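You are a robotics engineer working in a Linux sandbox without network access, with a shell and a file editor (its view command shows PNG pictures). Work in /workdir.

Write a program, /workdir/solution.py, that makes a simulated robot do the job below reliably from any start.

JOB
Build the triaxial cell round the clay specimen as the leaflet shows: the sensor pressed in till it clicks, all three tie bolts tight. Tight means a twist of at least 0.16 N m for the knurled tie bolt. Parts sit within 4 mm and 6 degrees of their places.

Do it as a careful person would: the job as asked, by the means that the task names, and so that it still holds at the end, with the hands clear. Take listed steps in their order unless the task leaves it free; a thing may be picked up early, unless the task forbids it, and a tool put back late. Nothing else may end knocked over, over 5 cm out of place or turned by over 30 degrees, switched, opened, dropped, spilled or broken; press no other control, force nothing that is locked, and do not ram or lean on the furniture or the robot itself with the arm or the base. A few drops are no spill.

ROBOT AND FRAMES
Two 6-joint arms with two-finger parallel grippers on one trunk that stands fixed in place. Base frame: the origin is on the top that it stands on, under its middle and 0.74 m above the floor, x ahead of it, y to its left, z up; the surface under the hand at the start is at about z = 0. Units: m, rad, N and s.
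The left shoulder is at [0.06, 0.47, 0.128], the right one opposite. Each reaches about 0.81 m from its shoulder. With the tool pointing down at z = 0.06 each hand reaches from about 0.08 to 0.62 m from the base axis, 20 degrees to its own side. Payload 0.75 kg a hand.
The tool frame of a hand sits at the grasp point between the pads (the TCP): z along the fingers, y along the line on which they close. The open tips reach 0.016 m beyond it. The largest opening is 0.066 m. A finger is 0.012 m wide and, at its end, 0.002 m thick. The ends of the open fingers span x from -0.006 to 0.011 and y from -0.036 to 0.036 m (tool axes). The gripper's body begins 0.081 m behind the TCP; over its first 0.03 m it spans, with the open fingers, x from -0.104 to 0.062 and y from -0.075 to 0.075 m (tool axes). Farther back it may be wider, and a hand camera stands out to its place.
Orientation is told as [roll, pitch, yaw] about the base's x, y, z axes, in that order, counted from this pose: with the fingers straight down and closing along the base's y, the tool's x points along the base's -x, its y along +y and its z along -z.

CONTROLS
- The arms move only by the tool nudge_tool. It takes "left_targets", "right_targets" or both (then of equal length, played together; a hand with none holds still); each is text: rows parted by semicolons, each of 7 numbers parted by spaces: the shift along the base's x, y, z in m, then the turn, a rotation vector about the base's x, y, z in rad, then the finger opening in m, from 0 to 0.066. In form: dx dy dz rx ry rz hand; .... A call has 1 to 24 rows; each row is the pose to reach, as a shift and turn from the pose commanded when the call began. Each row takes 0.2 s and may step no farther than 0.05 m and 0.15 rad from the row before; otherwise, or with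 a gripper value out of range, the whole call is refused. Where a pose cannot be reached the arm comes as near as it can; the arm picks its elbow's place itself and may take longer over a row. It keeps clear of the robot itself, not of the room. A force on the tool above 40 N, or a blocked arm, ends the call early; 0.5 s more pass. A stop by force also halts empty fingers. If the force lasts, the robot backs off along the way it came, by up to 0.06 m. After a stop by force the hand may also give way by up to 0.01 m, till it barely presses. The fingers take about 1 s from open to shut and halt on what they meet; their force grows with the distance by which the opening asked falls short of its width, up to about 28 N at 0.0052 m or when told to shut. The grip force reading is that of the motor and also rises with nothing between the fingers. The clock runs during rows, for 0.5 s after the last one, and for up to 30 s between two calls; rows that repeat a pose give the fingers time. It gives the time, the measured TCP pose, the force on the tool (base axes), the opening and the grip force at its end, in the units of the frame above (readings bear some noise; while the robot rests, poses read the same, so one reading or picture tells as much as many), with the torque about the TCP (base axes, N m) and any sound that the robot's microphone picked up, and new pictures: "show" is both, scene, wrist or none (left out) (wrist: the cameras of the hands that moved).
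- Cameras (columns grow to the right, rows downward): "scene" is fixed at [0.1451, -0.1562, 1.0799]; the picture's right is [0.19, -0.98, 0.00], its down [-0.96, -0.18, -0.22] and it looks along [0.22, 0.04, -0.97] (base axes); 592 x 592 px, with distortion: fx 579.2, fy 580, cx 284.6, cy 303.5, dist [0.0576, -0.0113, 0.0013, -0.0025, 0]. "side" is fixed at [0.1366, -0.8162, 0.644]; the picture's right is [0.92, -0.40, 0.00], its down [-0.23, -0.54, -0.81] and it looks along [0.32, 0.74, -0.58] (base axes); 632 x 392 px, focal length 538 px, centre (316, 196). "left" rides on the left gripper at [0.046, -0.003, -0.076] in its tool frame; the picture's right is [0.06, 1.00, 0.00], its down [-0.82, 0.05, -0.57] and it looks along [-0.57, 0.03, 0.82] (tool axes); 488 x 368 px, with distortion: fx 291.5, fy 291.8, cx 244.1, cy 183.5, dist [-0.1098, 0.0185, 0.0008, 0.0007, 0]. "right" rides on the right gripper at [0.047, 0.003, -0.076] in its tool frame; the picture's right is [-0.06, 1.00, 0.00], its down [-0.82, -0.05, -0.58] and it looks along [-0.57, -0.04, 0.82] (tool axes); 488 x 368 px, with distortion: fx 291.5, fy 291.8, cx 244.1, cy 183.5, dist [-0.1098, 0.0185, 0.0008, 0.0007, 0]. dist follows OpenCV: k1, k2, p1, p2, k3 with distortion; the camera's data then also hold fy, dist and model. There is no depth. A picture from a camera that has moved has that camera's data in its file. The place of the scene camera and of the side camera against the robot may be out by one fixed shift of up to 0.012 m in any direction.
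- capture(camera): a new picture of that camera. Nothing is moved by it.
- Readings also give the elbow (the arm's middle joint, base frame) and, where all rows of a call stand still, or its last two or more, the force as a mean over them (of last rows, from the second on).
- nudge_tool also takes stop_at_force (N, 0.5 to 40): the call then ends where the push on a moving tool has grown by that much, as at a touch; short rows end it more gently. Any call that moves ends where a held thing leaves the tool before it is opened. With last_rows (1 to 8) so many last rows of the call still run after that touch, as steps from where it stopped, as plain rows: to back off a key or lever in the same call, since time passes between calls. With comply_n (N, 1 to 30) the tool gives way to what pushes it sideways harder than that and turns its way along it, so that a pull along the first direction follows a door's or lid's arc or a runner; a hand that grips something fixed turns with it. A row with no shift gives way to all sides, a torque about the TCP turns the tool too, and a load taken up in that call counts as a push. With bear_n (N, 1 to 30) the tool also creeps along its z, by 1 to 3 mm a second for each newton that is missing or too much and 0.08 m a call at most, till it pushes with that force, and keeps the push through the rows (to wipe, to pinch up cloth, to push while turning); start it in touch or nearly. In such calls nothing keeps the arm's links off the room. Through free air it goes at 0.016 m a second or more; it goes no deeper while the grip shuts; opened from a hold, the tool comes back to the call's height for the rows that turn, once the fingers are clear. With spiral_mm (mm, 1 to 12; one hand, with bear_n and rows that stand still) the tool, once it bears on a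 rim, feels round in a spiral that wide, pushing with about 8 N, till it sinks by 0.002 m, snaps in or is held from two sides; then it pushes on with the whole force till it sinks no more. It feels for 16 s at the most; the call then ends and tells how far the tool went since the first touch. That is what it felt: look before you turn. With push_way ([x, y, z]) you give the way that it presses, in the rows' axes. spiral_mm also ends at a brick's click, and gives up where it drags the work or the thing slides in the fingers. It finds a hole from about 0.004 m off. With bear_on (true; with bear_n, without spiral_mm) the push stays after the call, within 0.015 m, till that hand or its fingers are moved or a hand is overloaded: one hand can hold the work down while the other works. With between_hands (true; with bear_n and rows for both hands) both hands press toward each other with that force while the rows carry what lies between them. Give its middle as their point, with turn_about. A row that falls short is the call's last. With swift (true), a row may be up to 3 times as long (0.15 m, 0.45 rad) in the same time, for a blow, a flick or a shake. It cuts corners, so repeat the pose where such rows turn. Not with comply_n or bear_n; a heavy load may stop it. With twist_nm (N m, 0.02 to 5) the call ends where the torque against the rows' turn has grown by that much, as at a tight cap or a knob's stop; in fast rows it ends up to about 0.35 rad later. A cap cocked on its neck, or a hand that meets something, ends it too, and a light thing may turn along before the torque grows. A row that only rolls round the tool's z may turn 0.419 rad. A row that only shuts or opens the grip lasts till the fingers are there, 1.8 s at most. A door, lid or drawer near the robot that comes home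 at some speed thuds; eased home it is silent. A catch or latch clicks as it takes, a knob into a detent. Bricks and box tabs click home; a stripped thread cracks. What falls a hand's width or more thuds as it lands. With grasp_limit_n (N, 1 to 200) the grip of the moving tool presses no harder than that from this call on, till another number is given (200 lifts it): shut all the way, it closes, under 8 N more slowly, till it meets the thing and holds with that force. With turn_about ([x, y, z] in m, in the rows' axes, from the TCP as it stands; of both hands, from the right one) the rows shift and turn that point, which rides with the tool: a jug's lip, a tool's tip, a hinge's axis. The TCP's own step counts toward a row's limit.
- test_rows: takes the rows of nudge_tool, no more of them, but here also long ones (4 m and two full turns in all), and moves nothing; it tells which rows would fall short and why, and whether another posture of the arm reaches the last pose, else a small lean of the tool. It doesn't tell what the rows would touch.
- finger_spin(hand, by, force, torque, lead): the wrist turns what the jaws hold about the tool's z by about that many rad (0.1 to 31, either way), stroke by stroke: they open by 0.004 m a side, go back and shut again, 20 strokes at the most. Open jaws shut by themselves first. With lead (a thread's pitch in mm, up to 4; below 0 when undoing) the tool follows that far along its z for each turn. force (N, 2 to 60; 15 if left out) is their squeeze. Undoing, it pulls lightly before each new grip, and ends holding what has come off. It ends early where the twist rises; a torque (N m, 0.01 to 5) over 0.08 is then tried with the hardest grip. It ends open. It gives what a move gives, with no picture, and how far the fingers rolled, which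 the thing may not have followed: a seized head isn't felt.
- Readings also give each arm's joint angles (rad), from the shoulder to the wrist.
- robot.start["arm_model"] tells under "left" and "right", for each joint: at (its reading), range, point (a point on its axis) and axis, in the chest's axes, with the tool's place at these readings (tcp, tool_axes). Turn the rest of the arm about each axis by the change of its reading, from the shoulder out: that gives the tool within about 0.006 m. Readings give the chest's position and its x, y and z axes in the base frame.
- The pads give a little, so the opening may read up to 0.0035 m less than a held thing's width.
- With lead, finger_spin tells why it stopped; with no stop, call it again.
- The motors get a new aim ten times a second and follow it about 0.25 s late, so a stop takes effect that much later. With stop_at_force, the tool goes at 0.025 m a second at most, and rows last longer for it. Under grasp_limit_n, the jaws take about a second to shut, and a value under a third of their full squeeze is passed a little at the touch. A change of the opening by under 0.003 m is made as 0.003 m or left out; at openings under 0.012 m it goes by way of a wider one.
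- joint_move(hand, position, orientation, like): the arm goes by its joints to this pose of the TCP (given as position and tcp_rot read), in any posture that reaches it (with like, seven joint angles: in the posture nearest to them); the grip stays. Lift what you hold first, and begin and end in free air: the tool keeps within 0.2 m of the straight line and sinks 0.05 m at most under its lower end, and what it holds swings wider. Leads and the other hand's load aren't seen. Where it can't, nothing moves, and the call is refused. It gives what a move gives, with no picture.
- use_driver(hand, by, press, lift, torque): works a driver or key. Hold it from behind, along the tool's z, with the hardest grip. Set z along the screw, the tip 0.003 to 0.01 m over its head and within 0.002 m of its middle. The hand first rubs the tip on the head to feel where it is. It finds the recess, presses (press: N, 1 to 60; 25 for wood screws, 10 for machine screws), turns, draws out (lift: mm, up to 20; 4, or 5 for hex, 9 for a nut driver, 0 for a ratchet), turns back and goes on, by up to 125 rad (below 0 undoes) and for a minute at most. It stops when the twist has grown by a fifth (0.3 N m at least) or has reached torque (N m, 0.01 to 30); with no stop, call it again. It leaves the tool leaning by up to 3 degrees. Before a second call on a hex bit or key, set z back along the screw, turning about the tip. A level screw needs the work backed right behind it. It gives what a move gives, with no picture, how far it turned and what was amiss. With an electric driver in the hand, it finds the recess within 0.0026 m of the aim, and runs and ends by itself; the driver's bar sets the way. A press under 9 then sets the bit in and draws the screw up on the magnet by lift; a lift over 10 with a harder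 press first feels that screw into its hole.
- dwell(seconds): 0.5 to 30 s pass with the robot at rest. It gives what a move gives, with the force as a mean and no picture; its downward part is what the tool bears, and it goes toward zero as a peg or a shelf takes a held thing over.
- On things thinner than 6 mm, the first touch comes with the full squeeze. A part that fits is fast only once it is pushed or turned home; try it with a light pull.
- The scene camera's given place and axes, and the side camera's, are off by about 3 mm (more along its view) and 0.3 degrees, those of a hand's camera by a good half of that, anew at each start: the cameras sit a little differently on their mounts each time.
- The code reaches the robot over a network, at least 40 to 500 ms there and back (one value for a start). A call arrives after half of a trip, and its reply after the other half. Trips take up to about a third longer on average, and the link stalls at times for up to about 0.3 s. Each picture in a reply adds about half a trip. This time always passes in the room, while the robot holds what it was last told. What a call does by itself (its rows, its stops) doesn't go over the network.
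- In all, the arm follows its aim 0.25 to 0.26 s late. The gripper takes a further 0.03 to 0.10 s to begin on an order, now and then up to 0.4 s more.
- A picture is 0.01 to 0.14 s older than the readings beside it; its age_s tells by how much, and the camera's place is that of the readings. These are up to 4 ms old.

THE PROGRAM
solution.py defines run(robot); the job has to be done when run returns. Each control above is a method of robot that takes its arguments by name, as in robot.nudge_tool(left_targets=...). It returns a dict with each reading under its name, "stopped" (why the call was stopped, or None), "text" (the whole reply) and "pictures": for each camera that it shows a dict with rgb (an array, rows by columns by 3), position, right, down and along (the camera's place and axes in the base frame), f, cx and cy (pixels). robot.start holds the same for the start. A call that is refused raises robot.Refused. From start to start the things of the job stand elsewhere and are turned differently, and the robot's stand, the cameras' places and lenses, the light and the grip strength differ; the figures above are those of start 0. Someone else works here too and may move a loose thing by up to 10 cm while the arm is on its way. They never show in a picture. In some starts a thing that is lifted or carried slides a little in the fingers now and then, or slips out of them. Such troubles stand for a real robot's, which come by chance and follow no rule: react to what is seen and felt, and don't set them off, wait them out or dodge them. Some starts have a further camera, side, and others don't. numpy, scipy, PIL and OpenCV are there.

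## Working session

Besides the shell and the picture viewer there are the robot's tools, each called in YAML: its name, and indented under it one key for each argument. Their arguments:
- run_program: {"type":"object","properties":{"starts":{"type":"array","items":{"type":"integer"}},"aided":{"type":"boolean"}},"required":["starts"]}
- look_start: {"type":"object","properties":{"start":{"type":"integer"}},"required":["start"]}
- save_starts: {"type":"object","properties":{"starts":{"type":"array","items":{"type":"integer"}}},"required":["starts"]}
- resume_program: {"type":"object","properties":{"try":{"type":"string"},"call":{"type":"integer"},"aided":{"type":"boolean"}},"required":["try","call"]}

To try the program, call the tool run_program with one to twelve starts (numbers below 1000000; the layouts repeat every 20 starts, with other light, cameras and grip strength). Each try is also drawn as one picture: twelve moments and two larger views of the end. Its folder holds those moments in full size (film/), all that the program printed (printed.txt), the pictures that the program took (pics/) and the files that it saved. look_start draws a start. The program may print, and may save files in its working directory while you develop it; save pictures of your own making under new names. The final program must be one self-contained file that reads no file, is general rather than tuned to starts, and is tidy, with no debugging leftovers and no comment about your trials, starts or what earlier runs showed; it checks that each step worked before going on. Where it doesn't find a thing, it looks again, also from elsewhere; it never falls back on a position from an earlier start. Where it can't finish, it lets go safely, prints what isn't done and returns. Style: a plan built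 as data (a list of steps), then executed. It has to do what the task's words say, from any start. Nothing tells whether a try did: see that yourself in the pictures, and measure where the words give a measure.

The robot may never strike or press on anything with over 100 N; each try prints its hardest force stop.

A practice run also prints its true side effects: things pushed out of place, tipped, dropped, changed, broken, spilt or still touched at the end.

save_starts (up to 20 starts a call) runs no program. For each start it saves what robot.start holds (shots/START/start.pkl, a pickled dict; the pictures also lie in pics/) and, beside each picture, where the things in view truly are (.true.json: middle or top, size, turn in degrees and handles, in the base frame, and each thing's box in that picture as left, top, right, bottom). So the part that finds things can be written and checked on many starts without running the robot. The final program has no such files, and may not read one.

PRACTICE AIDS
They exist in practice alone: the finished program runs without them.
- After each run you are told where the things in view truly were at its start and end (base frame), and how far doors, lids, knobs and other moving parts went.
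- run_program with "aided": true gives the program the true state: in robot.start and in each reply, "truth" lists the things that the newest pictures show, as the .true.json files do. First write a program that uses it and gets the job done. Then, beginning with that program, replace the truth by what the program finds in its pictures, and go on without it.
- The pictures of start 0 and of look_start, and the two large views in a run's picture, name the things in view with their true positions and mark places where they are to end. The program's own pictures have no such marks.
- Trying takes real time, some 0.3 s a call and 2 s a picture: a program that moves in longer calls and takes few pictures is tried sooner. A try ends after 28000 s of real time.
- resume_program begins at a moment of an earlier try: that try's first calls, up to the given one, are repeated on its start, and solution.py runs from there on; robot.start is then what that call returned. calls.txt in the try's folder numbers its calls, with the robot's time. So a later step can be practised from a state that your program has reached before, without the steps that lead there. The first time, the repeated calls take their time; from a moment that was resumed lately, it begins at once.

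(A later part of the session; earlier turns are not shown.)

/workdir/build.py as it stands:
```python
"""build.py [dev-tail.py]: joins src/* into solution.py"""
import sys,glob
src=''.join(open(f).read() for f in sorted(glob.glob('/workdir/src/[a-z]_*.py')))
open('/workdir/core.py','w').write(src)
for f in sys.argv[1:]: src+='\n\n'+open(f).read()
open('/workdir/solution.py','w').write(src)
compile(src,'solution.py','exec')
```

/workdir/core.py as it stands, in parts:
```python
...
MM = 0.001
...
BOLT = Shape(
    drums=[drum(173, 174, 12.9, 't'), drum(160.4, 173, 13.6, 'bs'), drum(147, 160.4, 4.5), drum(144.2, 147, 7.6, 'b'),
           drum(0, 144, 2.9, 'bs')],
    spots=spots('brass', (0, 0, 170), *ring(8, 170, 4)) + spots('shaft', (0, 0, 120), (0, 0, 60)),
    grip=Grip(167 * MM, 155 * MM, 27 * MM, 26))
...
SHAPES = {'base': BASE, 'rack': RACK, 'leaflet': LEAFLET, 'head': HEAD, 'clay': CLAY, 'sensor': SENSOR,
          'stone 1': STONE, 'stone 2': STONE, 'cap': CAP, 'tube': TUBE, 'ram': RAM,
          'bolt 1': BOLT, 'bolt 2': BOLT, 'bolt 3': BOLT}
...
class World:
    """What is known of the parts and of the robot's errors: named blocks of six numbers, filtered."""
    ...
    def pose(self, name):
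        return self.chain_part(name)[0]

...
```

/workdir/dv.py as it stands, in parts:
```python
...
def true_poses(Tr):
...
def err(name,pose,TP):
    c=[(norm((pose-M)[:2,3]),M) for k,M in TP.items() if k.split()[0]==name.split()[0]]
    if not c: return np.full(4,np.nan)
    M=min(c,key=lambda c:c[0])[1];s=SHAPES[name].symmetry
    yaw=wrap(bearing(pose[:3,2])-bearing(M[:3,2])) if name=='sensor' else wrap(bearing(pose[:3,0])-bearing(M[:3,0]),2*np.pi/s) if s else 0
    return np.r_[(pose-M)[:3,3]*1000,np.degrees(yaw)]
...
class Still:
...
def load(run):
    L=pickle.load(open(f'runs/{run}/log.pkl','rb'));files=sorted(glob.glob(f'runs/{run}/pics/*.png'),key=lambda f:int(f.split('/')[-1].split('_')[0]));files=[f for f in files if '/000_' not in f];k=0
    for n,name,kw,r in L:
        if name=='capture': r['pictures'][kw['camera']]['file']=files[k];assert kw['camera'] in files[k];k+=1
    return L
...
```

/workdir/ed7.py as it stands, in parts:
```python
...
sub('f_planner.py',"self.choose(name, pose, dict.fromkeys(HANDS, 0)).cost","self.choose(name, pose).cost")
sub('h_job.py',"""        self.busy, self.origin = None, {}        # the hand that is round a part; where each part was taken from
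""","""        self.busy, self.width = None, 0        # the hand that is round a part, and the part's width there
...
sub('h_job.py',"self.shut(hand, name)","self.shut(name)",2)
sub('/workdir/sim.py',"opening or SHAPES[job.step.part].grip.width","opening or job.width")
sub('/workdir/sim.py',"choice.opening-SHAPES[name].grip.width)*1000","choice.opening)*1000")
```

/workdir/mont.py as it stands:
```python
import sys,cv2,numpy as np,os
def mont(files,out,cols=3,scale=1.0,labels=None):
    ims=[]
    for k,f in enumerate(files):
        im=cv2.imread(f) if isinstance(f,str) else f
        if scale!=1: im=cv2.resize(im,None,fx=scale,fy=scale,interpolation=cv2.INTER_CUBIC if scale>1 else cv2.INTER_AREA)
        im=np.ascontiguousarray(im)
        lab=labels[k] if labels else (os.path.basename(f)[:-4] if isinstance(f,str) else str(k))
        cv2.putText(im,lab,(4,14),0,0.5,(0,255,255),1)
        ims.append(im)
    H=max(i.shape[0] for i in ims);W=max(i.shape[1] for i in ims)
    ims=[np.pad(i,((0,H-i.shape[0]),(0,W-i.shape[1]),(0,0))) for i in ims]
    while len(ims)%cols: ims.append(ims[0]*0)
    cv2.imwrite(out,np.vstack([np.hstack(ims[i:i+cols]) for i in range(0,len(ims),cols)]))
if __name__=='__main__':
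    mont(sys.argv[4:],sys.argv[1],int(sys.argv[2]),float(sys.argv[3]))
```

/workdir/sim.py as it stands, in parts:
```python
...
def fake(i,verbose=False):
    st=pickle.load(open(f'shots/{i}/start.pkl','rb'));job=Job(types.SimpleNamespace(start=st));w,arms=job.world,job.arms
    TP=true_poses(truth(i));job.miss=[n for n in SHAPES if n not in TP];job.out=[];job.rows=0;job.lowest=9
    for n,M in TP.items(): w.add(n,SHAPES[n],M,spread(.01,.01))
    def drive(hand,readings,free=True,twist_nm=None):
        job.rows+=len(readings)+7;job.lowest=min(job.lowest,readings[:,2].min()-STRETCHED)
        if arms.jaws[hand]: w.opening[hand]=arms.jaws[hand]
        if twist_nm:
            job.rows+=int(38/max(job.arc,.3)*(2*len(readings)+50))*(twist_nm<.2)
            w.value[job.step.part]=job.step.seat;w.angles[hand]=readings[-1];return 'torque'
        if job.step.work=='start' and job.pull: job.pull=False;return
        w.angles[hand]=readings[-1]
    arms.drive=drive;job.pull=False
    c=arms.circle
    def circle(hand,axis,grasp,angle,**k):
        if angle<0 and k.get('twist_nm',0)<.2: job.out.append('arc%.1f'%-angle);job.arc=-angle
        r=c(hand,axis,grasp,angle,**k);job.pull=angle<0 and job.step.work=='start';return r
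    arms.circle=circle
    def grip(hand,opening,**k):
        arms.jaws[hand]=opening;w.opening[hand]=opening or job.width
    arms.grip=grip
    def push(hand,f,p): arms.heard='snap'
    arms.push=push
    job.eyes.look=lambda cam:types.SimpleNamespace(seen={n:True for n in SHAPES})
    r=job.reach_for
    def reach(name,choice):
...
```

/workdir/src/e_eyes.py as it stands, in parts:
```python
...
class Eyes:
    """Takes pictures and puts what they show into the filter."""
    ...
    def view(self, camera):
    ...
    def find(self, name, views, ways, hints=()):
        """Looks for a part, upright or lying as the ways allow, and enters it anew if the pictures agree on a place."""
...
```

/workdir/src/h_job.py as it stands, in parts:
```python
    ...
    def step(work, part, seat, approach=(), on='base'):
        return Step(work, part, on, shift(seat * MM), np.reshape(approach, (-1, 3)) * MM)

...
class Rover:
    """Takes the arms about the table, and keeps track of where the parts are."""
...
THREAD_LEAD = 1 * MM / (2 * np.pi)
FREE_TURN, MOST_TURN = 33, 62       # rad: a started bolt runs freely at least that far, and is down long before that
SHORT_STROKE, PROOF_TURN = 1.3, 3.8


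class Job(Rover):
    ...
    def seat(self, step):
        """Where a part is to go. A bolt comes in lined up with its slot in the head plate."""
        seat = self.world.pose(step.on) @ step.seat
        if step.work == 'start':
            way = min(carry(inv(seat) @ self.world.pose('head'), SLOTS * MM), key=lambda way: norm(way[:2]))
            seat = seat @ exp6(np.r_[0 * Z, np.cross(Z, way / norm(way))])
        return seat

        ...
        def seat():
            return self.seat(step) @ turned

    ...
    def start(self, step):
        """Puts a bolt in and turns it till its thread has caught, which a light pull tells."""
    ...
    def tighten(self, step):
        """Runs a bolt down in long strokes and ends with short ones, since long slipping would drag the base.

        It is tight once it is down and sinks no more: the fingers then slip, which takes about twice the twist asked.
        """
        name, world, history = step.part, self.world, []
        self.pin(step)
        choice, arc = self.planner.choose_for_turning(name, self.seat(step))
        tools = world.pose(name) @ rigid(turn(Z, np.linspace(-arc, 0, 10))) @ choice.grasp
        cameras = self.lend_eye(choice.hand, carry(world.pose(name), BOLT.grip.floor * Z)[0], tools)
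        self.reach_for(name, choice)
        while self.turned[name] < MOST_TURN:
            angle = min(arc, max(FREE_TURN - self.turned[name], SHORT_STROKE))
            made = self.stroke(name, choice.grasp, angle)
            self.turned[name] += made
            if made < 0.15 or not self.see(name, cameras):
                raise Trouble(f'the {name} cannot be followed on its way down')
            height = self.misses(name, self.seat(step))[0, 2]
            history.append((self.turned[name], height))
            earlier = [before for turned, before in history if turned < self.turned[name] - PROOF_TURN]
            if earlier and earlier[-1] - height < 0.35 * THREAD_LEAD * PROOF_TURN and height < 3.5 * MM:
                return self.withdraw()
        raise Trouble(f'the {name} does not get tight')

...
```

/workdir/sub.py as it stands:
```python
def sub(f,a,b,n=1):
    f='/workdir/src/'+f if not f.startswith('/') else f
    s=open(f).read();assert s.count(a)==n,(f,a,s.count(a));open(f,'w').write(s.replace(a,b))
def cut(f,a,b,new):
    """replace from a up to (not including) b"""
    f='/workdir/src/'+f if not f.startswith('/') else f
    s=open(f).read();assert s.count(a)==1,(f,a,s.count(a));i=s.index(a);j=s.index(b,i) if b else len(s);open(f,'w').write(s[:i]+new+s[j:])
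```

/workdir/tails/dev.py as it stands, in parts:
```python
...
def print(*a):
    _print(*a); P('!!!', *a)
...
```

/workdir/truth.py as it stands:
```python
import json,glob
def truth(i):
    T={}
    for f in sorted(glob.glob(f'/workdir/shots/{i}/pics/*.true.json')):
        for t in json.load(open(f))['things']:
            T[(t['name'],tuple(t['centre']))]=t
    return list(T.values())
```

```bash
cd /workdir; python3 - <<'E'
from sub import *
sub('h_job.py',"""FREE_TURN, MOST_TURN = 33, 62       # rad: a started bolt runs freely at least that far, and is down long before that
SHORT_STROKE, PROOF_TURN = 1.3, 3.8
""","""FREE_TURN, FULL_TURN, MOST_TURN = 34, 40, 62       # rad; a started bolt has about six turns to go
SHORT_STROKE, PROOF_TURN = 1.3, 3.6
""")
sub('h_job.py',"""            earlier = [before for turned, before in history if turned < self.turned[name] - PROOF_TURN]
            if earlier and earlier[-1] - height < 0.35 * THREAD_LEAD * PROOF_TURN and height < 3.5 * MM:
""","""            earlier = [before for turned, before in history if turned < self.turned[name] - PROOF_TURN]
            at_rest = earlier and earlier[-1] - height < 0.4 * THREAD_LEAD * PROOF_TURN
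            if at_rest and self.turned[name] > FULL_TURN and height < 4 * MM:
""")
f='/workdir/sim.py'
cut(f,"        if twist_nm:\n","        if job.step.work=='start' and job.pull","")
sub(f,"def drive(hand,readings,free=True,twist_nm=None):","def drive(hand,readings,free=True):")
cut(f,"    def circle(hand,axis","    arms.circle=circle","""    def circle(hand,axis,grasp,angle,*a,**k):
        if angle<0 and job.turned[job.step.part]==0: job.out.append('arc%.1f'%-angle)
        r=c(hand,axis,grasp,angle,*a,**k);job.pull=angle<0 and job.step.work=='start'
        if angle<0 and job.step.work=='tighten':
            v=w.value[job.step.part].copy();v[2,3]=max(v[2,3]+angle*THREAD_LEAD,job.step.seat[2,3]);w.value[job.step.part]=v;job.rows+=25
        return r
""")
E
python3 build.py; (python3 sim.py 0 2 3 6 > v/o1 2>&1 & python3 sim.py 1 13 19 7 > v/o2 2>&1; wait); cat v/o1 v/o2 | cut -c1-700
```

```text
0 cpu26 rows1713s bend0.38 |se R1.7/o45/t-30 |st R1.4/o57/t7 |cl L2.0/o57/t52 |st R1.2/o57/t15 |ca L3.8/o57/t45 |tu R1.5/o66/t38 NOEYE |he L2.8/o50/t52 |bo R1.3/o49/t15 arc2.5 |bo R2.4/o49/t30 arc1.4 |bo R1.8/o49/t23 arc2.5 |bo R1.9/o41/t7 arc3.5 |bo R3.4/o41/t30 arc1.6 |bo R2.4/o41/t30 arc2.7 |ra R1.0/o42/t22
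2 cpu27 rows1882s bend0.46 |se R1.7/o45/t-37 |st R1.2/o57/t7 |cl R0.3/o57/t15 |st R1.3/o57/t15 |ca R1.8/o57/t30 |tu L2.3/o66/t52 |he L1.8/o50/t45 |bo R3.1/o49/t38 arc1.4 |bo R2.1/o49/t30 arc1.9 |bo R1.5/o49/t22 arc2.3 |bo R4.3/o41/t38 arc1.9 |bo R2.9/o41/t30 arc2.1 |bo R2.3/o41/t22 arc2.5 |ra R1.2/o42/t30
3 cpu38 rows1652s bend0.44 |se R1.8/o45/t7 R1.7/o45/t38 |st R1.1/o57/t7 |cl L1.1/o57/t37 |st L2.3/o57/t37 |ca R1.6/o57/t22 |tu L2.3/o66/t53 |he L1.8/o50/t45 |bo R2.1/o49/t23 arc2.4 |bo R1.5/o49/t22 arc2.3 |bo R0.9/o49/t7 arc2.5 |bo R2.9/o41/t38 arc2.6 |bo R2.3/o41/t22 arc2.5 |bo R1.3/o41/t-8 arc5.7 |ra R0.7/o42/t15
6 cpu31 rows2281s bend0.44 |se R0.3/o45/t-8 R1.8/o45/t38 |st R1.6/o57/t23 |cl L0.8/o57/t30 |st L1.9/o57/t30 |ca L1.9/o57/t30 |tu R1.7/o66/t38 |he L1.4/o50/t38 |bo R3.7/o49/t52 arc1.4 |bo R2.4/o49/t30 arc1.5 |bo R3.6/o49/t45 arc1.4 |bo L3.8/o41/t45 arc1.8 |bo R3.3/o41/t37 arc1.8 |bo R4.2/o41/t45 arc1.6 |ra R1.8/o42/t45
1 cpu39 rows1900s bend0.44 |se R0.2/o45/t7 R1.7/o45/t-31 |st L2.2/o57/t38 |cl R0.5/o57/t22 |st L1.6/o57/t22 |ca R1.7/o57/t22 |tu R1.4/o66/t38 |he L1.1/o50/t30 |bo R3.0/o49/t30 arc1.5 |bo R2.1/o49/t30 arc1.9 |bo R1.3/o49/t15 arc2.5 |bo R3.6/o41/t38 arc2.1 |bo L2.8/o41/t37 arc2.1 |bo R2.1/o41/t15 arc2.8 |ra R1.7/o42/t38
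13 cpu49 rows1717s bend0.46 |se R0.8/o45/t-22 L1.8/o45/t-31 |st R1.0/o57/t7 |cl R0.1/o57/t7 |st R1.6/o57/t-7 |ca L1.4/o57/t15 |tu R1.2/o66/t30 |he L0.9/o50/t22 |bo R2.0/o49/t23 arc2.5 |bo R1.6/o49/t22 arc2.2 |bo R0.9/o49/t-7 arc2.5 |bo R2.7/o41/t38 arc2.9 |bo R2.4/o41/t30 arc2.5 |bo R1.3/o41/t-8 arc5.7 |ra R0.7/o42/t15
19 cpu33 rows2016s bend0.46 |se R3.1/o46/t-8 R1.8/o45/t38 |st L1.8/o57/t30 |cl L1.0/o57/t30 |st L2.1/o57/t38 |ca R1.9/o57/t30 |tu R2.1/o66/t45 |he L1.6/o50/t37 |bo R3.4/o49/t37 arc1.5 |bo R2.6/o49/t37 arc1.8 |bo R1.7/o49/t22 arc2.0 |bo R4.2/o41/t38 arc1.7 |bo R3.4/o41/t38 arc1.8 |bo R2.6/o41/t22 arc2.1 |ra R1.3/o42/t30
7 cpu37 rows1747s bend0.47 |se L2.0/o45/t37 |st L1.3/o57/t15 |cl L0.4/o57/t15 |st R1.4/o57/t15 |ca L1.7/o57/t-22 |tu L1.2/o66/t30 |he L0.9/o50/t22 |bo R2.2/o49/t30 arc2.2 |bo R2.2/o49/t30 NARROW arc1.9 |bo R1.2/o49/t8 arc2.5 |bo R2.8/o41/t38 arc2.5 |bo R2.9/o41/t38 arc2.1 |bo R1.5/o41/t-8 arc5.8 |ra R0.9/o42/t22
```

```bash
cd /workdir; cat > t6.py <<'E'
from dv import *
import resource,types
for i in (1,4,9):
    st=pickle.load(open(f'shots/{i}/start.pkl','rb'));w=World(st);e=Eyes(w,Still(st['pictures']));r=Rover.__new__(Rover);r.world,r.eyes=w,e
    v=[e.view('scene')];t=time.time()
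    for name in ['leaflet']+[n for n in SHAPES if n!='leaflet' and SHAPES[n] is not BOLT]: r.find(name,v,[name=='sensor'])
    TP=true_poses(truth(i));print(i,time.time()-t,resource.getrusage(0).ru_maxrss//1024,{n:int(norm(err(n,w.pose(n),TP)[:2])) for n in w.shape if n in TP})
E
python3 t6.py; ./mk
```

```text
1 7.67129373550415 147 {'base': 14, 'rack': 13, 'bolt 1': 12, 'bolt 2': 12, 'bolt 3': 11, 'head': 17, 'clay': 15, 'sensor': 10, 'stone 1': 14, 'cap': 16, 'ram': 14}
4 7.716264963150024 157 {'leaflet': 14, 'base': 12, 'rack': 14, 'bolt 1': 12, 'bolt 2': 12, 'bolt 3': 13, 'head': 11, 'clay': 9, 'sensor': 13, 'stone 1': 13, 'stone 2': 12, 'cap': 11, 'tube': 13}
9 7.3287434577941895 160 {'base': 18, 'rack': 21, 'bolt 1': 18, 'bolt 2': 16, 'bolt 3': 16, 'head': 18, 'clay': 19, 'sensor': 19, 'stone 1': 17, 'stone 2': 17, 'cap': 18, 'tube': 18}
```

run_program:
  starts: [120,121,122,123,125,126,127,128,129,130,134,139]

```text
start 120: the program ran to its end; ended at 743 s after 456 calls; force stops 0; side effects: none; picture: runs/023_start120/film.png
truly, at the start (base frame, m): triaxial cell base middle [0.457, -0.101, 0.021], turned 176.0 degrees; porous stone middle [0.239, -0.092, 0.004], turned 119.0 degrees; clay specimen middle [0.32, 0.24, 0.035], turned -28.0 degrees; porous stone middle [0.295, -0.016, 0.004], turned 157.0 degrees; loading cap middle [0.247, 0.26, 0.008], turned 69.0 degrees; clear tube middle [0.404, 0.082, 0.066], turned -60.0 degrees; head plate middle [0.485, 0.267, 0.018], turned -127.0 degrees; loading ram middle [0.209, -0.146, 0.038], turned -76.0 degrees; pressure sensor middle [0.192, -0.293, 0.012], turned 92.0 degrees; knurled tie bolt middle [0.494, -0.294, 0.095], turned -96.0 degrees; knurled tie bolt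 middle [0.486, -0.374, 0.095], turned -96.0 degrees; knurled tie bolt middle [0.477, -0.453, 0.095], turned -96.0 degrees; bolt rack middle [0.445, -0.369, 0.024], turned -96.0 degrees
truly, at the end (base frame, m): triaxial cell base middle [0.456, -0.101, 0.021], turned 176.0 degrees; porous stone middle [0.455, -0.127, 0.046], turned -56.0 degrees; clay specimen middle [0.454, -0.128, 0.085], turned -83.0 degrees; porous stone middle [0.455, -0.127, 0.124], turned 124.0 degrees; loading cap middle [0.455, -0.128, 0.136], turned 115.0 degrees; clear tube middle [0.454, -0.128, 0.09], turned -83.0 degrees; head plate middle [0.454, -0.128, 0.168], turned 176.0 degrees; loading ram middle [0.209, -0.146, 0.038], turned -76.0 degrees; pressure sensor middle [0.461, -0.018, 0.054], turned -124.0 degrees; knurled tie bolt middle [0.451, -0.173, 0.116], turned -27.0 degrees; knurled tie bolt middle [0.495, -0.107, 0.117], turned -107.0 degrees; knurled tie bolt middle [0.416, -0.102, 0.117], turned -137.0 degrees; leaflet middle [0.708, -0.154, 0.133], turned -93.0 degrees; bolt rack middle [0.445, -0.369, 0.024], turned -96.0 degrees
press in sensor: the sensor is not where it was
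find again sensor 50
           ~~~~~~~~~~~~~^^^^
  File "solution.py", line 1864, in carry_out
    self.works[step.work](step)
    ~~~~~~~~~~~~~~~~~~~~~^^^^^^
  File "solution.py", line 1826, in tighten
    made = self.stroke(name, choice.grasp, angle)
  File "solution.py", line 1808, in stroke
    arms.circle(hand, axis, rigid(turn(Z, -made)) @ grasp, made, 0.021)
    ~~~~~~~~~~~^^^^^^^^^^^^^^^^^^^^^^^^^^^^^^^^^^^^^^^^^^^^^^^^^^^^^^^^
  File "solution.py", line 1921, in g
    if before: before(self, *a, **k)
               ~~~~~~^^^^^^^^^^^^^^^
TypeError: <lambda>() takes 5 positional arguments but 6 were given

calls 45 87 127 158 190 223 252 289 337 391 444 456

start 121: the program ran to its end; ended at 768 s after 477 calls; force stops 0; side effects: none; picture: runs/023_start121/film.png
truly, at the start (base frame, m): triaxial cell base middle [0.36, -0.037, 0.021], turned -84.0 degrees; porous stone middle [0.554, 0.004, 0.004], turned 177.0 degrees; clay specimen middle [0.1, 0.067, 0.035], turned 108.0 degrees; porous stone middle [0.491, 0.138, 0.004], turned -120.0 degrees; loading cap middle [0.162, 0.081, 0.008], turned 22.0 degrees; clear tube middle [0.12, 0.163, 0.066], turned -161.0 degrees; head plate middle [0.352, 0.355, 0.018], turned 100.0 degrees; loading ram middle [0.521, -0.058, 0.038], turned 174.0 degrees; pressure sensor middle [0.581, -0.353, 0.012], turned 134.0 degrees; knurled tie bolt middle [0.461, -0.29, 0.095], turned -117.0 degrees; knurled tie bolt middle [0.424, -0.361, 0.095], turned -117.0 degrees; knurled tie bolt middle [0.387, -0.432, 0.095], turned -117.0 degrees; bolt rack middle [0.387, -0.342, 0.024], turned -117.0 degrees
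truly, at the end (base frame, m): triaxial cell base middle [0.36, -0.038, 0.021], turned -83.0 degrees; porous stone middle [0.388, -0.036, 0.124], turned 164.0 degrees; clay specimen middle [0.388, -0.034, 0.085], turned 35.0 degrees; porous stone middle [0.388, -0.035, 0.046], turned -133.0 degrees; loading cap middle [0.387, -0.035, 0.136], turned 9.0 degrees; clear tube middle [0.386, -0.034, 0.09], turned 166.0 degrees; head plate middle [0.387, -0.035, 0.168], turned 36.0 degrees; loading ram middle [0.521, -0.058, 0.038], turned 174.0 degrees; pressure sensor middle [0.277, -0.047, 0.054], turned 111.0 degrees; knurled tie bolt middle [0.432, -0.029, 0.117], turned 134.0 degrees; knurled tie bolt middle [0.359, 0.002, 0.117], turned -160.0 degrees; knurled tie bolt middle [0.368, -0.077, 0.117], turned -162.0 degrees; leaflet middle [0.716, -0.025, 0.133], turned -90.0 degrees; bolt rack middle [0.387, -0.342, 0.024], turned -117.0 degrees
           ~~~~~~~~~~~~~^^^^
  File "solution.py", line 1864, in carry_out
    self.works[step.work](step)
    ~~~~~~~~~~~~~~~~~~~~~^^^^^^
  File "solution.py", line 1826, in tighten
    made = self.stroke(name, choice.grasp, angle)
  File "solution.py", line 1808, in stroke
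    arms.circle(hand, axis, rigid(turn(Z, -made)) @ grasp, made, 0.021)
    ~~~~~~~~~~~^^^^^^^^^^^^^^^^^^^^^^^^^^^^^^^^^^^^^^^^^^^^^^^^^^^^^^^^
  File "solution.py", line 1921, in g
    if before: before(self, *a, **k)
               ~~~~~~^^^^^^^^^^^^^^^
TypeError: <lambda>() takes 5 positional arguments but 6 were given

calls 51 122 165 198 228 261 295 325 368 413 463 477

start 122: the program ran to its end; ended at 957 s after 480 calls; force stops 0; side effects: none; picture: runs/023_start122/film.png
truly, at the start (base frame, m): triaxial cell base middle [0.414, -0.072, 0.021], turned -78.0 degrees; porous stone middle [0.149, -0.066, 0.004], turned -172.0 degrees; clay specimen middle [0.239, -0.109, 0.035], turned 3.0 degrees; porous stone middle [0.216, -0.043, 0.004], turned -22.0 degrees; loading cap middle [0.195, 0.157, 0.008], turned -55.0 degrees; clear tube middle [0.49, 0.122, 0.066], turned -17.0 degrees; head plate middle [0.526, 0.261, 0.018], turned 19.0 degrees; loading ram middle [0.587, -0.403, 0.038], turned 66.0 degrees; pressure sensor middle [0.18, -0.259, 0.012], turned 114.0 degrees; knurled tie bolt middle [0.444, -0.305, 0.095], turned -89.0 degrees; knurled tie bolt middle [0.446, -0.385, 0.095], turned -89.0 degrees; knurled tie bolt middle [0.448, -0.465, 0.095], turned -89.0 degrees; bolt rack middle [0.404, -0.386, 0.024], turned -89.0 degrees
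truly, at the end (base frame, m): triaxial cell base middle [0.414, -0.072, 0.021], turned -78.0 degrees; porous stone middle [0.441, -0.064, 0.124], turned 171.0 degrees; clay specimen middle [0.441, -0.065, 0.085], turned -15.0 degrees; porous stone middle [0.441, -0.065, 0.046], turned 61.0 degrees; loading cap middle [0.441, -0.066, 0.136], turned -62.0 degrees; clear tube middle [0.441, -0.066, 0.09], turned -63.0 degrees; head plate middle [0.441, -0.067, 0.168], turned 42.0 degrees; loading ram middle [0.587, -0.403, 0.038], turned 66.0 degrees; pressure sensor middle [0.333, -0.09, 0.054], turned 161.0 degrees; knurled tie bolt middle [0.485, -0.057, 0.117], turned -179.0 degrees; knurled tie bolt middle [0.409, -0.032, 0.117], turned -94.0 degrees; knurled tie bolt middle [0.426, -0.11, 0.117], turned -152.0 degrees; leaflet middle [0.682, -0.096, 0.133], turned -89.0 degrees; bolt rack middle [0.404, -0.386, 0.024], turned -89.0 degrees
           ~~~~~~~~~~~~~^^^^
  File "solution.py", line 1864, in carry_out
    self.works[step.work](step)
    ~~~~~~~~~~~~~~~~~~~~~^^^^^^
  File "solution.py", line 1826, in tighten
    made = self.stroke(name, choice.grasp, angle)
  File "solution.py", line 1808, in stroke
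    arms.circle(hand, axis, rigid(turn(Z, -made)) @ grasp, made, 0.021)
    ~~~~~~~~~~~^^^^^^^^^^^^^^^^^^^^^^^^^^^^^^^^^^^^^^^^^^^^^^^^^^^^^^^^
  File "solution.py", line 1921, in g
    if before: before(self, *a, **k)
               ~~~~~~^^^^^^^^^^^^^^^
TypeError: <lambda>() takes 5 positional arguments but 6 were given

calls 50 97 155 186 223 259 299 329 375 418 466 480

start 123: the program ran to its end; ended at 931 s after 540 calls; force stops 1, the hardest at 40 N; side effects: none; picture: runs/023_start123/film.png
truly, at the start (base frame, m): triaxial cell base middle [0.361, -0.094, 0.021], turned -96.0 degrees; porous stone middle [0.125, 0.011, 0.004], turned 102.0 degrees; clay specimen middle [0.469, 0.079, 0.035], turned -65.0 degrees; porous stone middle [0.178, 0.347, 0.004], turned 44.0 degrees; loading cap middle [0.359, 0.069, 0.008], turned -138.0 degrees; clear tube middle [0.53, 0.184, 0.066], turned -60.0 degrees; head plate middle [0.297, 0.236, 0.018], turned -96.0 degrees; loading ram middle [0.276, -0.418, 0.038], turned -173.0 degrees; pressure sensor middle [0.51, -0.481, 0.012], turned 110.0 degrees; knurled tie bolt middle [0.455, -0.257, 0.095], turned -91.0 degrees; knurled tie bolt middle [0.453, -0.337, 0.095], turned -91.0 degrees; knurled tie bolt middle [0.452, -0.417, 0.095], turned -91.0 degrees; bolt rack middle [0.412, -0.336, 0.024], turned -91.0 degrees; leaflet middle [0.61, -0.223, 0.133], turned -93.0 degrees
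truly, at the end (base frame, m): triaxial cell base middle [0.36, -0.094, 0.021], turned -95.0 degrees; porous stone middle [0.388, -0.095, 0.046], turned 106.0 degrees; clay specimen middle [0.388, -0.096, 0.085], turned -101.0 degrees; porous stone middle [0.387, -0.095, 0.124], turned 128.0 degrees; loading cap middle [0.386, -0.095, 0.136], turned 148.0 degrees; clear tube middle [0.386, -0.095, 0.09], turned -56.0 degrees; head plate middle [0.386, -0.096, 0.168], turned -95.0 degrees; loading ram middle [0.276, -0.418, 0.038], turned -173.0 degrees; pressure sensor middle [0.277, -0.086, 0.054], turned 80.0 degrees; knurled tie bolt middle [0.432, -0.1, 0.117], turned 24.0 degrees; knurled tie bolt middle [0.367, -0.054, 0.117], turned -131.0 degrees; knurled tie bolt middle [0.36, -0.134, 0.117], turned -162.0 degrees; leaflet middle [0.61, -0.223, 0.133], turned -93.0 degrees; bolt rack middle [0.412, -0.336, 0.024], turned -91.0 degrees
           ~~~~~~~~~~~~~^^^^
  File "solution.py", line 1864, in carry_out
    self.works[step.work](step)
    ~~~~~~~~~~~~~~~~~~~~~^^^^^^
  File "solution.py", line 1826, in tighten
    made = self.stroke(name, choice.grasp, angle)
  File "solution.py", line 1808, in stroke
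    arms.circle(hand, axis, rigid(turn(Z, -made)) @ grasp, made, 0.021)
    ~~~~~~~~~~~^^^^^^^^^^^^^^^^^^^^^^^^^^^^^^^^^^^^^^^^^^^^^^^^^^^^^^^^
  File "solution.py", line 1921, in g
    if before: before(self, *a, **k)
               ~~~~~~^^^^^^^^^^^^^^^
TypeError: <lambda>() takes 5 positional arguments but 6 were given

calls 48 117 149 179 221 254 293 347 407 482 526 540

start 125: the program ran to its end; ended at 894 s after 488 calls; force stops 0; side effects: none; picture: runs/023_start125/film.png
truly, at the start (base frame, m): triaxial cell base middle [0.329, -0.051, 0.021], turned -92.0 degrees; porous stone middle [0.264, 0.099, 0.004], turned 43.0 degrees; clay specimen middle [0.4, 0.122, 0.035], turned 162.0 degrees; porous stone middle [0.185, 0.142, 0.004], turned 33.0 degrees; loading cap middle [0.121, 0.342, 0.008], turned -17.0 degrees; clear tube middle [0.514, 0.104, 0.066], turned 173.0 degrees; head plate middle [0.353, 0.328, 0.018], turned 45.0 degrees; loading ram middle [0.431, -0.256, 0.038], turned -49.0 degrees; pressure sensor middle [0.271, -0.294, 0.02], turned 123.0 degrees; knurled tie bolt middle [0.33, -0.223, 0.095], turned -82.0 degrees; knurled tie bolt middle [0.341, -0.302, 0.095], turned -82.0 degrees; knurled tie bolt middle [0.353, -0.381, 0.095], turned -82.0 degrees; bolt rack middle [0.3, -0.308, 0.024], turned -82.0 degrees
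truly, at the end (base frame, m): triaxial cell base middle [0.329, -0.051, 0.021], turned -92.0 degrees; porous stone middle [0.355, -0.051, 0.124], turned 41.0 degrees; clay specimen middle [0.356, -0.051, 0.085], turned 150.0 degrees; porous stone middle [0.355, -0.051, 0.046], turned 11.0 degrees; loading cap middle [0.354, -0.053, 0.136], turned 162.0 degrees; clear tube middle [0.355, -0.052, 0.09], turned 152.0 degrees; head plate middle [0.355, -0.051, 0.168], turned 29.0 degrees; loading ram middle [0.431, -0.256, 0.038], turned -49.0 degrees; pressure sensor middle [0.245, -0.048, 0.054], turned 128.0 degrees; knurled tie bolt middle [0.401, -0.053, 0.117], turned 112.0 degrees; knurled tie bolt middle [0.333, -0.011, 0.117], turned -111.0 degrees; knurled tie bolt middle [0.331, -0.091, 0.117], turned -168.0 degrees; leaflet middle [0.68, -0.046, 0.133], turned -88.0 degrees; bolt rack middle [0.3, -0.308, 0.024], turned -82.0 degrees
           ~~~~~~~~~~~~~^^^^
  File "solution.py", line 1864, in carry_out
    self.works[step.work](step)
    ~~~~~~~~~~~~~~~~~~~~~^^^^^^
  File "solution.py", line 1826, in tighten
    made = self.stroke(name, choice.grasp, angle)
  File "solution.py", line 1808, in stroke
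    arms.circle(hand, axis, rigid(turn(Z, -made)) @ grasp, made, 0.021)
    ~~~~~~~~~~~^^^^^^^^^^^^^^^^^^^^^^^^^^^^^^^^^^^^^^^^^^^^^^^^^^^^^^^^
  File "solution.py", line 1921, in g
    if before: before(self, *a, **k)
               ~~~~~~^^^^^^^^^^^^^^^
TypeError: <lambda>() takes 5 positional arguments but 6 were given

calls 46 116 153 184 231 260 298 330 382 431 472 488

start 126: the program ran to its end; ended at 931 s after 606 calls; force stops 0; side effects: none; picture: runs/023_start126/film.png
truly, at the start (base frame, m): triaxial cell base middle [0.474, -0.037, 0.021], turned 4.0 degrees; porous stone middle [0.306, -0.075, 0.004], turned 31.0 degrees; clay specimen middle [0.284, 0.164, 0.035], turned 159.0 degrees; porous stone middle [0.444, 0.157, 0.004], turned -60.0 degrees; loading cap middle [0.514, 0.124, 0.008], turned 84.0 degrees; clear tube middle [0.268, 0.021, 0.066], turned 123.0 degrees; head plate middle [0.458, 0.358, 0.018], turned -13.0 degrees; loading ram middle [0.496, -0.329, 0.038], turned -137.0 degrees; pressure sensor middle [0.473, -0.268, 0.012], turned -133.0 degrees; knurled tie bolt middle [0.388, -0.253, 0.095], turned -113.0 degrees; knurled tie bolt middle [0.357, -0.327, 0.095], turned -113.0 degrees; knurled tie bolt middle [0.326, -0.401, 0.095], turned -113.0 degrees; bolt rack middle [0.319, -0.311, 0.024], turned -113.0 degrees
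truly, at the end (base frame, m): triaxial cell base middle [0.474, -0.037, 0.021], turned 4.0 degrees; porous stone middle [0.474, -0.009, 0.124], turned -35.0 degrees; clay specimen middle [0.471, -0.011, 0.085], turned 132.0 degrees; porous stone middle [0.473, -0.011, 0.046], turned -77.0 degrees; loading cap middle [0.473, -0.01, 0.136], turned 88.0 degrees; clear tube middle [0.473, -0.011, 0.09], turned 108.0 degrees; head plate middle [0.472, -0.01, 0.168], turned 3.0 degrees; loading ram middle [0.496, -0.329, 0.038], turned -137.0 degrees; pressure sensor middle [0.479, -0.12, 0.054], turned 85.0 degrees; knurled tie bolt middle [0.469, 0.035, 0.117], turned -173.0 degrees; knurled tie bolt middle [0.434, -0.036, 0.117], turned -172.0 degrees; knurled tie bolt middle [0.513, -0.031, 0.117], turned -107.0 degrees; leaflet middle [0.725, -0.017, 0.133], turned -93.0 degrees; bolt rack middle [0.319, -0.311, 0.024], turned -113.0 degrees
stand tube: the tube cannot be held true to its seat
stand tube: the tube cannot be set down the way it is held
stand tube: the tube cannot be held true to its seat
           ~~~~~~~~~~~~~^^^^
  File "solution.py", line 1864, in carry_out
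    self.works[step.work](step)
    ~~~~~~~~~~~~~~~~~~~~~^^^^^^
  File "solution.py", line 1826, in tighten
    made = self.stroke(name, choice.grasp, angle)
  File "solution.py", line 1808, in stroke
    arms.circle(hand, axis, rigid(turn(Z, -made)) @ grasp, made, 0.021)
    ~~~~~~~~~~~^^^^^^^^^^^^^^^^^^^^^^^^^^^^^^^^^^^^^^^^^^^^^^^^^^^^^^^^
  File "solution.py", line 1921, in g
    if before: before(self, *a, **k)
               ~~~~~~^^^^^^^^^^^^^^^
TypeError: <lambda>() takes 5 positional arguments but 6 were given

calls 46 123 159 198 228 265 418 449 492 534 588 606

start 127: the program ran to its end; ended at 777 s after 455 calls; force stops 16, the hardest at 40 N; side effects: tx bolt is still touched; picture: runs/023_start127/film.png
truly, at the start (base frame, m): triaxial cell base middle [0.322, -0.016, 0.021], turned -110.0 degrees; porous stone middle [0.036, 0.111, 0.004], turned 17.0 degrees; clay specimen middle [0.113, 0.25, 0.035], turned -114.0 degrees; porous stone middle [0.106, 0.047, 0.004], turned -5.0 degrees; loading cap middle [0.178, 0.403, 0.008], turned 105.0 degrees; clear tube middle [0.452, 0.176, 0.066], turned -71.0 degrees; head plate middle [0.281, 0.202, 0.018], turned 78.0 degrees; loading ram middle [0.241, -0.251, 0.038], turned 115.0 degrees; pressure sensor middle [0.5, -0.036, 0.012], turned -154.0 degrees; knurled tie bolt middle [0.483, -0.21, 0.095], turned -89.0 degrees; knurled tie bolt middle [0.484, -0.29, 0.095], turned -89.0 degrees; knurled tie bolt middle [0.485, -0.37, 0.095], turned -89.0 degrees; bolt rack middle [0.443, -0.291, 0.024], turned -89.0 degrees; leaflet middle [0.659, 0.006, 0.133], turned -94.0 degrees
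truly, at the end (base frame, m): triaxial cell base middle [0.321, -0.015, 0.021], turned -111.0 degrees; porous stone middle [0.347, -0.023, 0.046], turned 6.0 degrees; clay specimen middle [0.347, -0.026, 0.085], turned -85.0 degrees; porous stone middle [0.347, -0.026, 0.124], turned 35.0 degrees; loading cap middle [0.346, -0.026, 0.136], turned -80.0 degrees; clear tube middle [0.346, -0.024, 0.09], turned -92.0 degrees; head plate middle [0.346, -0.025, 0.168], turned 9.0 degrees; loading ram middle [0.241, -0.251, 0.038], turned 115.0 degrees; pressure sensor middle [0.243, 0.015, 0.054], turned -31.0 degrees; knurled tie bolt middle [0.389, -0.041, 0.117], turned 180.0 degrees; knurled tie bolt middle [0.339, 0.021, 0.117], turned 55.0 degrees; knurled tie bolt middle [0.485, -0.37, 0.095], turned -89.0 degrees; leaflet middle [0.659, 0.006, 0.133], turned -94.0 degrees; bolt rack middle [0.443, -0.291, 0.024], turned -89.0 degrees
start bolt 2: the bolt 2 has left the hand
find again bolt 2 334
start bolt 2: the bolt 2 has left the hand
find again bolt 2 352
start bolt 2: the bolt 2 cannot be held true to its seat
start bolt 2: the right arm was stopped on its way: stopped in row 4 (right hand): the force on the tool passed its limit at 40 N (the readings are from after the stop); the commanded pose is now the measured one
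start bolt 2: the right arm has no clear way
start bolt 2: the right arm was stopped on its way: stopped in row 14 (right hand): the force on the tool passed its limit at 40 N (the readings are from after the stop); the commanded pose is now the measured one
GAVE UP start bolt 2
 clear way

During handling of the above exception, another exception occurred:

Traceback (most recent call last):
  File "solution.py", line 1977, in run
    for hand in HANDS: job.park(hand)
                       ~~~~~~~~^^^^^^
  File "solution.py", line 1420, in park
    self.go(hand, goal, may_park=False)
    ~~~~~~~^^^^^^^^^^^^^^^^^^^^^^^^^^^^
  File "solution.py", line 1430, in go
    route = self.planner.route(hand, goal, 0.4 * WAY_MARGIN)
  File "solution.py", line 1058, in route
    raise Trouble(f'the {hand} arm has no clear way')
<run_path>.Trouble: the right arm has no clear way

calls 46 84 114 147 175 204 242 273 321 455

start 128: the program ran to its end; ended at 826 s after 536 calls; force stops 4, the hardest at 40 N; side effects: none; picture: runs/023_start128/film.png
truly, at the start (base frame, m): triaxial cell base middle [0.26, -0.032, 0.021], turned -171.0 degrees; porous stone middle [0.058, 0.178, 0.004], turned -28.0 degrees; clay specimen middle [0.044, 0.097, 0.035], turned 101.0 degrees; porous stone middle [0.14, 0.148, 0.004], turned 159.0 degrees; loading cap middle [0.354, 0.174, 0.008], turned -76.0 degrees; clear tube middle [0.279, 0.154, 0.066], turned -13.0 degrees; head plate middle [0.465, 0.324, 0.018], turned 8.0 degrees; loading ram middle [0.277, -0.43, 0.038], turned -170.0 degrees; pressure sensor middle [0.446, -0.07, 0.012], turned 33.0 degrees; knurled tie bolt middle [0.376, -0.195, 0.095], turned -91.0 degrees; knurled tie bolt middle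 [0.375, -0.275, 0.095], turned -91.0 degrees; knurled tie bolt middle [0.374, -0.355, 0.095], turned -91.0 degrees; bolt rack middle [0.334, -0.275, 0.024], turned -91.0 degrees; leaflet middle [0.617, -0.059, 0.133], turned -89.0 degrees
truly, at the end (base frame, m): triaxial cell base middle [0.313, -0.032, 0.021], turned -154.0 degrees; porous stone middle [0.324, -0.056, 0.046], turned -11.0 degrees; clay specimen middle [0.326, -0.051, 0.085], turned 117.0 degrees; porous stone middle [0.331, -0.048, 0.124], turned 163.0 degrees; loading cap middle [0.329, -0.049, 0.136], turned 45.0 degrees; clear tube middle [0.325, -0.055, 0.09], turned -39.0 degrees; head plate middle [0.012, -0.278, 0.018], turned 107.0 degrees; loading ram middle [0.277, -0.43, 0.038], turned -170.0 degrees; pressure sensor middle [0.276, 0.043, 0.054], turned 142.0 degrees; knurled tie bolt middle [0.345, -0.097, 0.117], turned -151.0 degrees; knurled tie bolt middle [0.316, -0.224, 0.036], turned -3.0 degrees; knurled tie bolt middle [0.373, -0.355, 0.095], turned -91.0 degrees
start bolt 2: the bolt 2 cannot be held true to its seat
start bolt 2: the right arm was stopped on its way: stopped in row 4 (right hand): the held thing left the tool; the commanded pose is now the measured one
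find again bolt 2 469
start bolt 2: the right arm was stopped on its way: stopped in row 16 (right hand): the force on the tool passed its limit at 40 N (the readings are from after the stop); the commanded pose is now the measured one
start bolt 2: the base is not where it was
start bolt 2: the base is not where it was
find again base 512
start bolt 2: the right arm has no clear way
GAVE UP start bolt 2
calls 48 92 132 163 200 240 290 322 377 536

start 129: the program ran to its end; ended at 151 s after 38 calls; force stops 0; side effects: none; picture: runs/023_start129/film.png
truly, at the start (base frame, m): triaxial cell base middle [0.364, -0.094, 0.021], turned -91.0 degrees; porous stone middle [0.311, 0.065, 0.004], turned 17.0 degrees; clay specimen middle [0.116, 0.197, 0.035], turned -50.0 degrees; porous stone middle [0.118, 0.054, 0.004], turned -173.0 degrees; loading cap middle [0.126, -0.022, 0.008], turned -54.0 degrees; clear tube middle [0.347, 0.214, 0.066], turned 32.0 degrees; head plate middle [0.233, 0.336, 0.018], turned -178.0 degrees; loading ram middle [0.519, -0.29, 0.038], turned 34.0 degrees; pressure sensor middle [0.236, -0.344, 0.012], turned 110.0 degrees; knurled tie bolt middle [0.441, -0.26, 0.095], turned -90.0 degrees; knurled tie bolt middle [0.441, -0.34, 0.095], turned -90.0 degrees; knurled tie bolt middle [0.441, -0.42, 0.095], turned -90.0 degrees; bolt rack middle [0.4, -0.34, 0.024], turned -90.0 degrees; leaflet middle [0.623, -0.012, 0.133], turned -91.0 degrees
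truly, at the end (base frame, m): triaxial cell base middle [0.364, -0.094, 0.021], turned -91.0 degrees; porous stone middle [0.311, 0.065, 0.004], turned 17.0 degrees; clay specimen middle [0.116, 0.197, 0.035], turned -50.0 degrees; porous stone middle [0.118, 0.054, 0.004], turned -173.0 degrees; loading cap middle [0.126, -0.022, 0.008], turned -54.0 degrees; clear tube middle [0.347, 0.214, 0.066], turned 32.0 degrees; head plate middle [0.233, 0.336, 0.018], turned -178.0 degrees; loading ram middle [0.519, -0.29, 0.038], turned 34.0 degrees; pressure sensor middle [0.236, -0.344, 0.012], turned 110.0 degrees; knurled tie bolt middle [0.441, -0.26, 0.095], turned -90.0 degrees; knurled tie bolt middle [0.441, -0.34, 0.095], turned -90.0 degrees; knurled tie bolt middle [0.441, -0.42, 0.095], turned -90.0 degrees; leaflet middle [0.623, -0.012, 0.133], turned -91.0 degrees; bolt rack middle [0.4, -0.34, 0.024], turned -90.0 degrees
Traceback (most recent call last):
  File "solution.py", line 1971, in run
    job.survey()
    ~~~~~~~~~~^^
  File "solution.py", line 1508, in survey
    self.search('base', views, [False])
    ~~~~~~~~~~~^^^^^^^^^^^^^^^^^^^^^^^^
  File "solution.py", line 1494, in search
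    raise Trouble(f'the {name} is nowhere to be seen')
<run_path>.Trouble: the base is nowhere to be seen

calls 38

start 130: the program ran to its end; ended at 879 s after 449 calls; force stops 0; side effects: none; picture: runs/023_start130/film.png
truly, at the start (base frame, m): triaxial cell base middle [0.333, -0.1, 0.021], turned -90.0 degrees; porous stone middle [0.509, -0.094, 0.004], turned 102.0 degrees; clay specimen middle [0.155, 0.249, 0.035], turned 32.0 degrees; porous stone middle [0.351, 0.128, 0.004], turned -98.0 degrees; loading cap middle [0.061, 0.098, 0.008], turned -162.0 degrees; clear tube middle [0.264, 0.076, 0.066], turned -86.0 degrees; head plate middle [0.516, 0.269, 0.018], turned 170.0 degrees; loading ram middle [0.197, -0.136, 0.038], turned 172.0 degrees; pressure sensor middle [0.311, -0.288, 0.012], turned 171.0 degrees; knurled tie bolt middle [0.483, -0.296, 0.095], turned -98.0 degrees; knurled tie bolt middle [0.471, -0.376, 0.095], turned -98.0 degrees; knurled tie bolt middle [0.46, -0.455, 0.095], turned -98.0 degrees; bolt rack middle [0.43, -0.37, 0.024], turned -98.0 degrees
truly, at the end (base frame, m): triaxial cell base middle [0.333, -0.1, 0.021], turned -90.0 degrees; porous stone middle [0.36, -0.1, 0.046], turned 131.0 degrees; clay specimen middle [0.361, -0.1, 0.085], turned 92.0 degrees; porous stone middle [0.36, -0.101, 0.124], turned -68.0 degrees; loading cap middle [0.358, -0.101, 0.136], turned 138.0 degrees; clear tube middle [0.36, -0.101, 0.09], turned -127.0 degrees; head plate middle [0.36, -0.1, 0.168], turned 150.0 degrees; loading ram middle [0.197, -0.136, 0.038], turned 172.0 degrees; pressure sensor middle [0.25, -0.1, 0.054], turned -159.0 degrees; knurled tie bolt middle [0.406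, -0.1, 0.117], turned 0.0 degrees; knurled tie bolt middle [0.337, -0.06, 0.117], turned -130.0 degrees; knurled tie bolt middle [0.337, -0.14, 0.117], turned -168.0 degrees; leaflet middle [0.654, -0.168, 0.133], turned -91.0 degrees; bolt rack middle [0.43, -0.37, 0.024], turned -98.0 degrees
stand head: the head is not where it was
find again head 250
           ~~~~~~~~~~~~~^^^^
  File "solution.py", line 1864, in carry_out
    self.works[step.work](step)
    ~~~~~~~~~~~~~~~~~~~~~^^^^^^
  File "solution.py", line 1826, in tighten
    made = self.stroke(name, choice.grasp, angle)
  File "solution.py", line 1808, in stroke
    arms.circle(hand, axis, rigid(turn(Z, -made)) @ grasp, made, 0.021)
    ~~~~~~~~~~~^^^^^^^^^^^^^^^^^^^^^^^^^^^^^^^^^^^^^^^^^^^^^^^^^^^^^^^^
  File "solution.py", line 1921, in g
    if before: before(self, *a, **k)
               ~~~~~~^^^^^^^^^^^^^^^
TypeError: <lambda>() takes 5 positional arguments but 6 were given

calls 46 80 113 143 176 209 244 298 347 393 434 449

start 134: the program ran to its end; ended at 859 s after 467 calls; force stops 0; side effects: none; picture: runs/023_start134/film.png
truly, at the start (base frame, m): triaxial cell base middle [0.219, -0.005, 0.021], turned 84.0 degrees; porous stone middle [0.46, -0.075, 0.004], turned -58.0 degrees; clay specimen middle [0.478, 0.123, 0.035], turned 118.0 degrees; porous stone middle [0.382, -0.056, 0.004], turned -150.0 degrees; loading cap middle [0.22, 0.288, 0.008], turned -7.0 degrees; clear tube middle [0.36, 0.229, 0.066], turned -95.0 degrees; head plate middle [0.473, 0.254, 0.018], turned -7.0 degrees; loading ram middle [0.275, -0.4, 0.038], turned 179.0 degrees; pressure sensor middle [0.214, -0.278, 0.012], turned 19.0 degrees; knurled tie bolt middle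 [0.377, -0.176, 0.095], turned -86.0 degrees; knurled tie bolt middle [0.383, -0.256, 0.095], turned -86.0 degrees; knurled tie bolt middle [0.388, -0.336, 0.095], turned -86.0 degrees; bolt rack middle [0.341, -0.259, 0.024], turned -86.0 degrees; leaflet middle [0.615, -0.05, 0.133], turned -90.0 degrees
truly, at the end (base frame, m): triaxial cell base middle [0.219, -0.006, 0.021], turned 84.0 degrees; porous stone middle [0.193, -0.002, 0.124], turned -3.0 degrees; clay specimen middle [0.194, -0.001, 0.085], turned 72.0 degrees; loading cap middle [0.193, -0.003, 0.136], turned -33.0 degrees; clear tube middle [0.193, -0.003, 0.09], turned -131.0 degrees; head plate middle [0.193, -0.002, 0.168], turned -36.0 degrees; loading ram middle [0.275, -0.4, 0.038], turned 179.0 degrees; pressure sensor middle [0.302, -0.015, 0.054], turned 165.0 degrees; knurled tie bolt middle [0.147, 0.003, 0.116], turned -91.0 degrees; knurled tie bolt middle [0.211, -0.045, 0.117], turned 178.0 degrees; knurled tie bolt middle [0.22, 0.034, 0.117], turned -117.0 degrees; bolt rack middle [0.341, -0.259, 0.024], turned -86.0 degrees
           ~~~~~~~~~~~~~^^^^
  File "solution.py", line 1864, in carry_out
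    self.works[step.work](step)
    ~~~~~~~~~~~~~~~~~~~~~^^^^^^
  File "solution.py", line 1826, in tighten
    made = self.stroke(name, choice.grasp, angle)
  File "solution.py", line 1808, in stroke
    arms.circle(hand, axis, rigid(turn(Z, -made)) @ grasp, made, 0.021)
    ~~~~~~~~~~~^^^^^^^^^^^^^^^^^^^^^^^^^^^^^^^^^^^^^^^^^^^^^^^^^^^^^^^^
  File "solution.py", line 1921, in g
    if before: before(self, *a, **k)
               ~~~~~~^^^^^^^^^^^^^^^
TypeError: <lambda>() takes 5 positional arguments but 6 were given

calls 48 82 115 144 184 219 253 283 336 385 451 467

start 139: the program ran to its end; ended at 942 s after 600 calls; force stops 0; side effects: none; picture: runs/023_start139/film.png
truly, at the start (base frame, m): triaxial cell base middle [0.424, -0.047, 0.021], turned -95.0 degrees; porous stone middle [0.519, 0.346, 0.004], turned 26.0 degrees; clay specimen middle [0.593, 0.217, 0.035], turned -129.0 degrees; porous stone middle [0.351, 0.337, 0.004], turned 100.0 degrees; loading cap middle [0.295, 0.142, 0.008], turned 128.0 degrees; clear tube middle [0.17, 0.215, 0.066], turned 36.0 degrees; head plate middle [0.45, 0.221, 0.018], turned 9.0 degrees; loading ram middle [0.238, -0.312, 0.038], turned 61.0 degrees; pressure sensor middle [0.412, -0.288, 0.02], turned 64.0 degrees; knurled tie bolt middle [0.515, -0.232, 0.095], turned -92.0 degrees; knurled tie bolt middle [0.513, -0.313, 0.095], turned -92.0 degrees; knurled tie bolt middle [0.511, -0.393, 0.095], turned -92.0 degrees; bolt rack middle [0.472, -0.311, 0.024], turned -92.0 degrees; leaflet middle [0.671, -0.118, 0.133], turned -87.0 degrees
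truly, at the end (base frame, m): triaxial cell base middle [0.424, -0.047, 0.021], turned -95.0 degrees; porous stone middle [0.453, -0.048, 0.124], turned 42.0 degrees; clay specimen middle [0.453, -0.049, 0.085], turned -154.0 degrees; porous stone middle [0.451, -0.05, 0.046], turned 25.0 degrees; loading cap middle [0.451, -0.049, 0.136], turned 83.0 degrees; clear tube middle [0.45, -0.049, 0.09], turned 32.0 degrees; head plate middle [0.45, -0.049, 0.168], turned 25.0 degrees; loading ram middle [0.238, -0.312, 0.038], turned 61.0 degrees; pressure sensor middle [0.34, -0.04, 0.054], turned -26.0 degrees; knurled tie bolt middle [0.496, -0.053, 0.117], turned 158.0 degrees; knurled tie bolt middle [0.43, -0.007, 0.117], turned -102.0 degrees; knurled tie bolt middle [0.424, -0.087, 0.117], turned -143.0 degrees; leaflet middle [0.671, -0.118, 0.133], turned -87.0 degrees; bolt rack middle [0.472, -0.311, 0.024], turned -92.0 degrees
stand tube: the tube does not sit true
find again tube 352
           ~~~~~~~~~~~~~^^^^
  File "solution.py", line 1864, in carry_out
    self.works[step.work](step)
    ~~~~~~~~~~~~~~~~~~~~~^^^^^^
  File "solution.py", line 1826, in tighten
    made = self.stroke(name, choice.grasp, angle)
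  File "solution.py", line 1808, in stroke
    arms.circle(hand, axis, rigid(turn(Z, -made)) @ grasp, made, 0.021)
    ~~~~~~~~~~~^^^^^^^^^^^^^^^^^^^^^^^^^^^^^^^^^^^^^^^^^^^^^^^^^^^^^^^^
  File "solution.py", line 1921, in g
    if before: before(self, *a, **k)
               ~~~~~~^^^^^^^^^^^^^^^
TypeError: <lambda>() takes 5 positional arguments but 6 were given

calls 46 147 187 227 273 318 394 432 486 543 584 600
```

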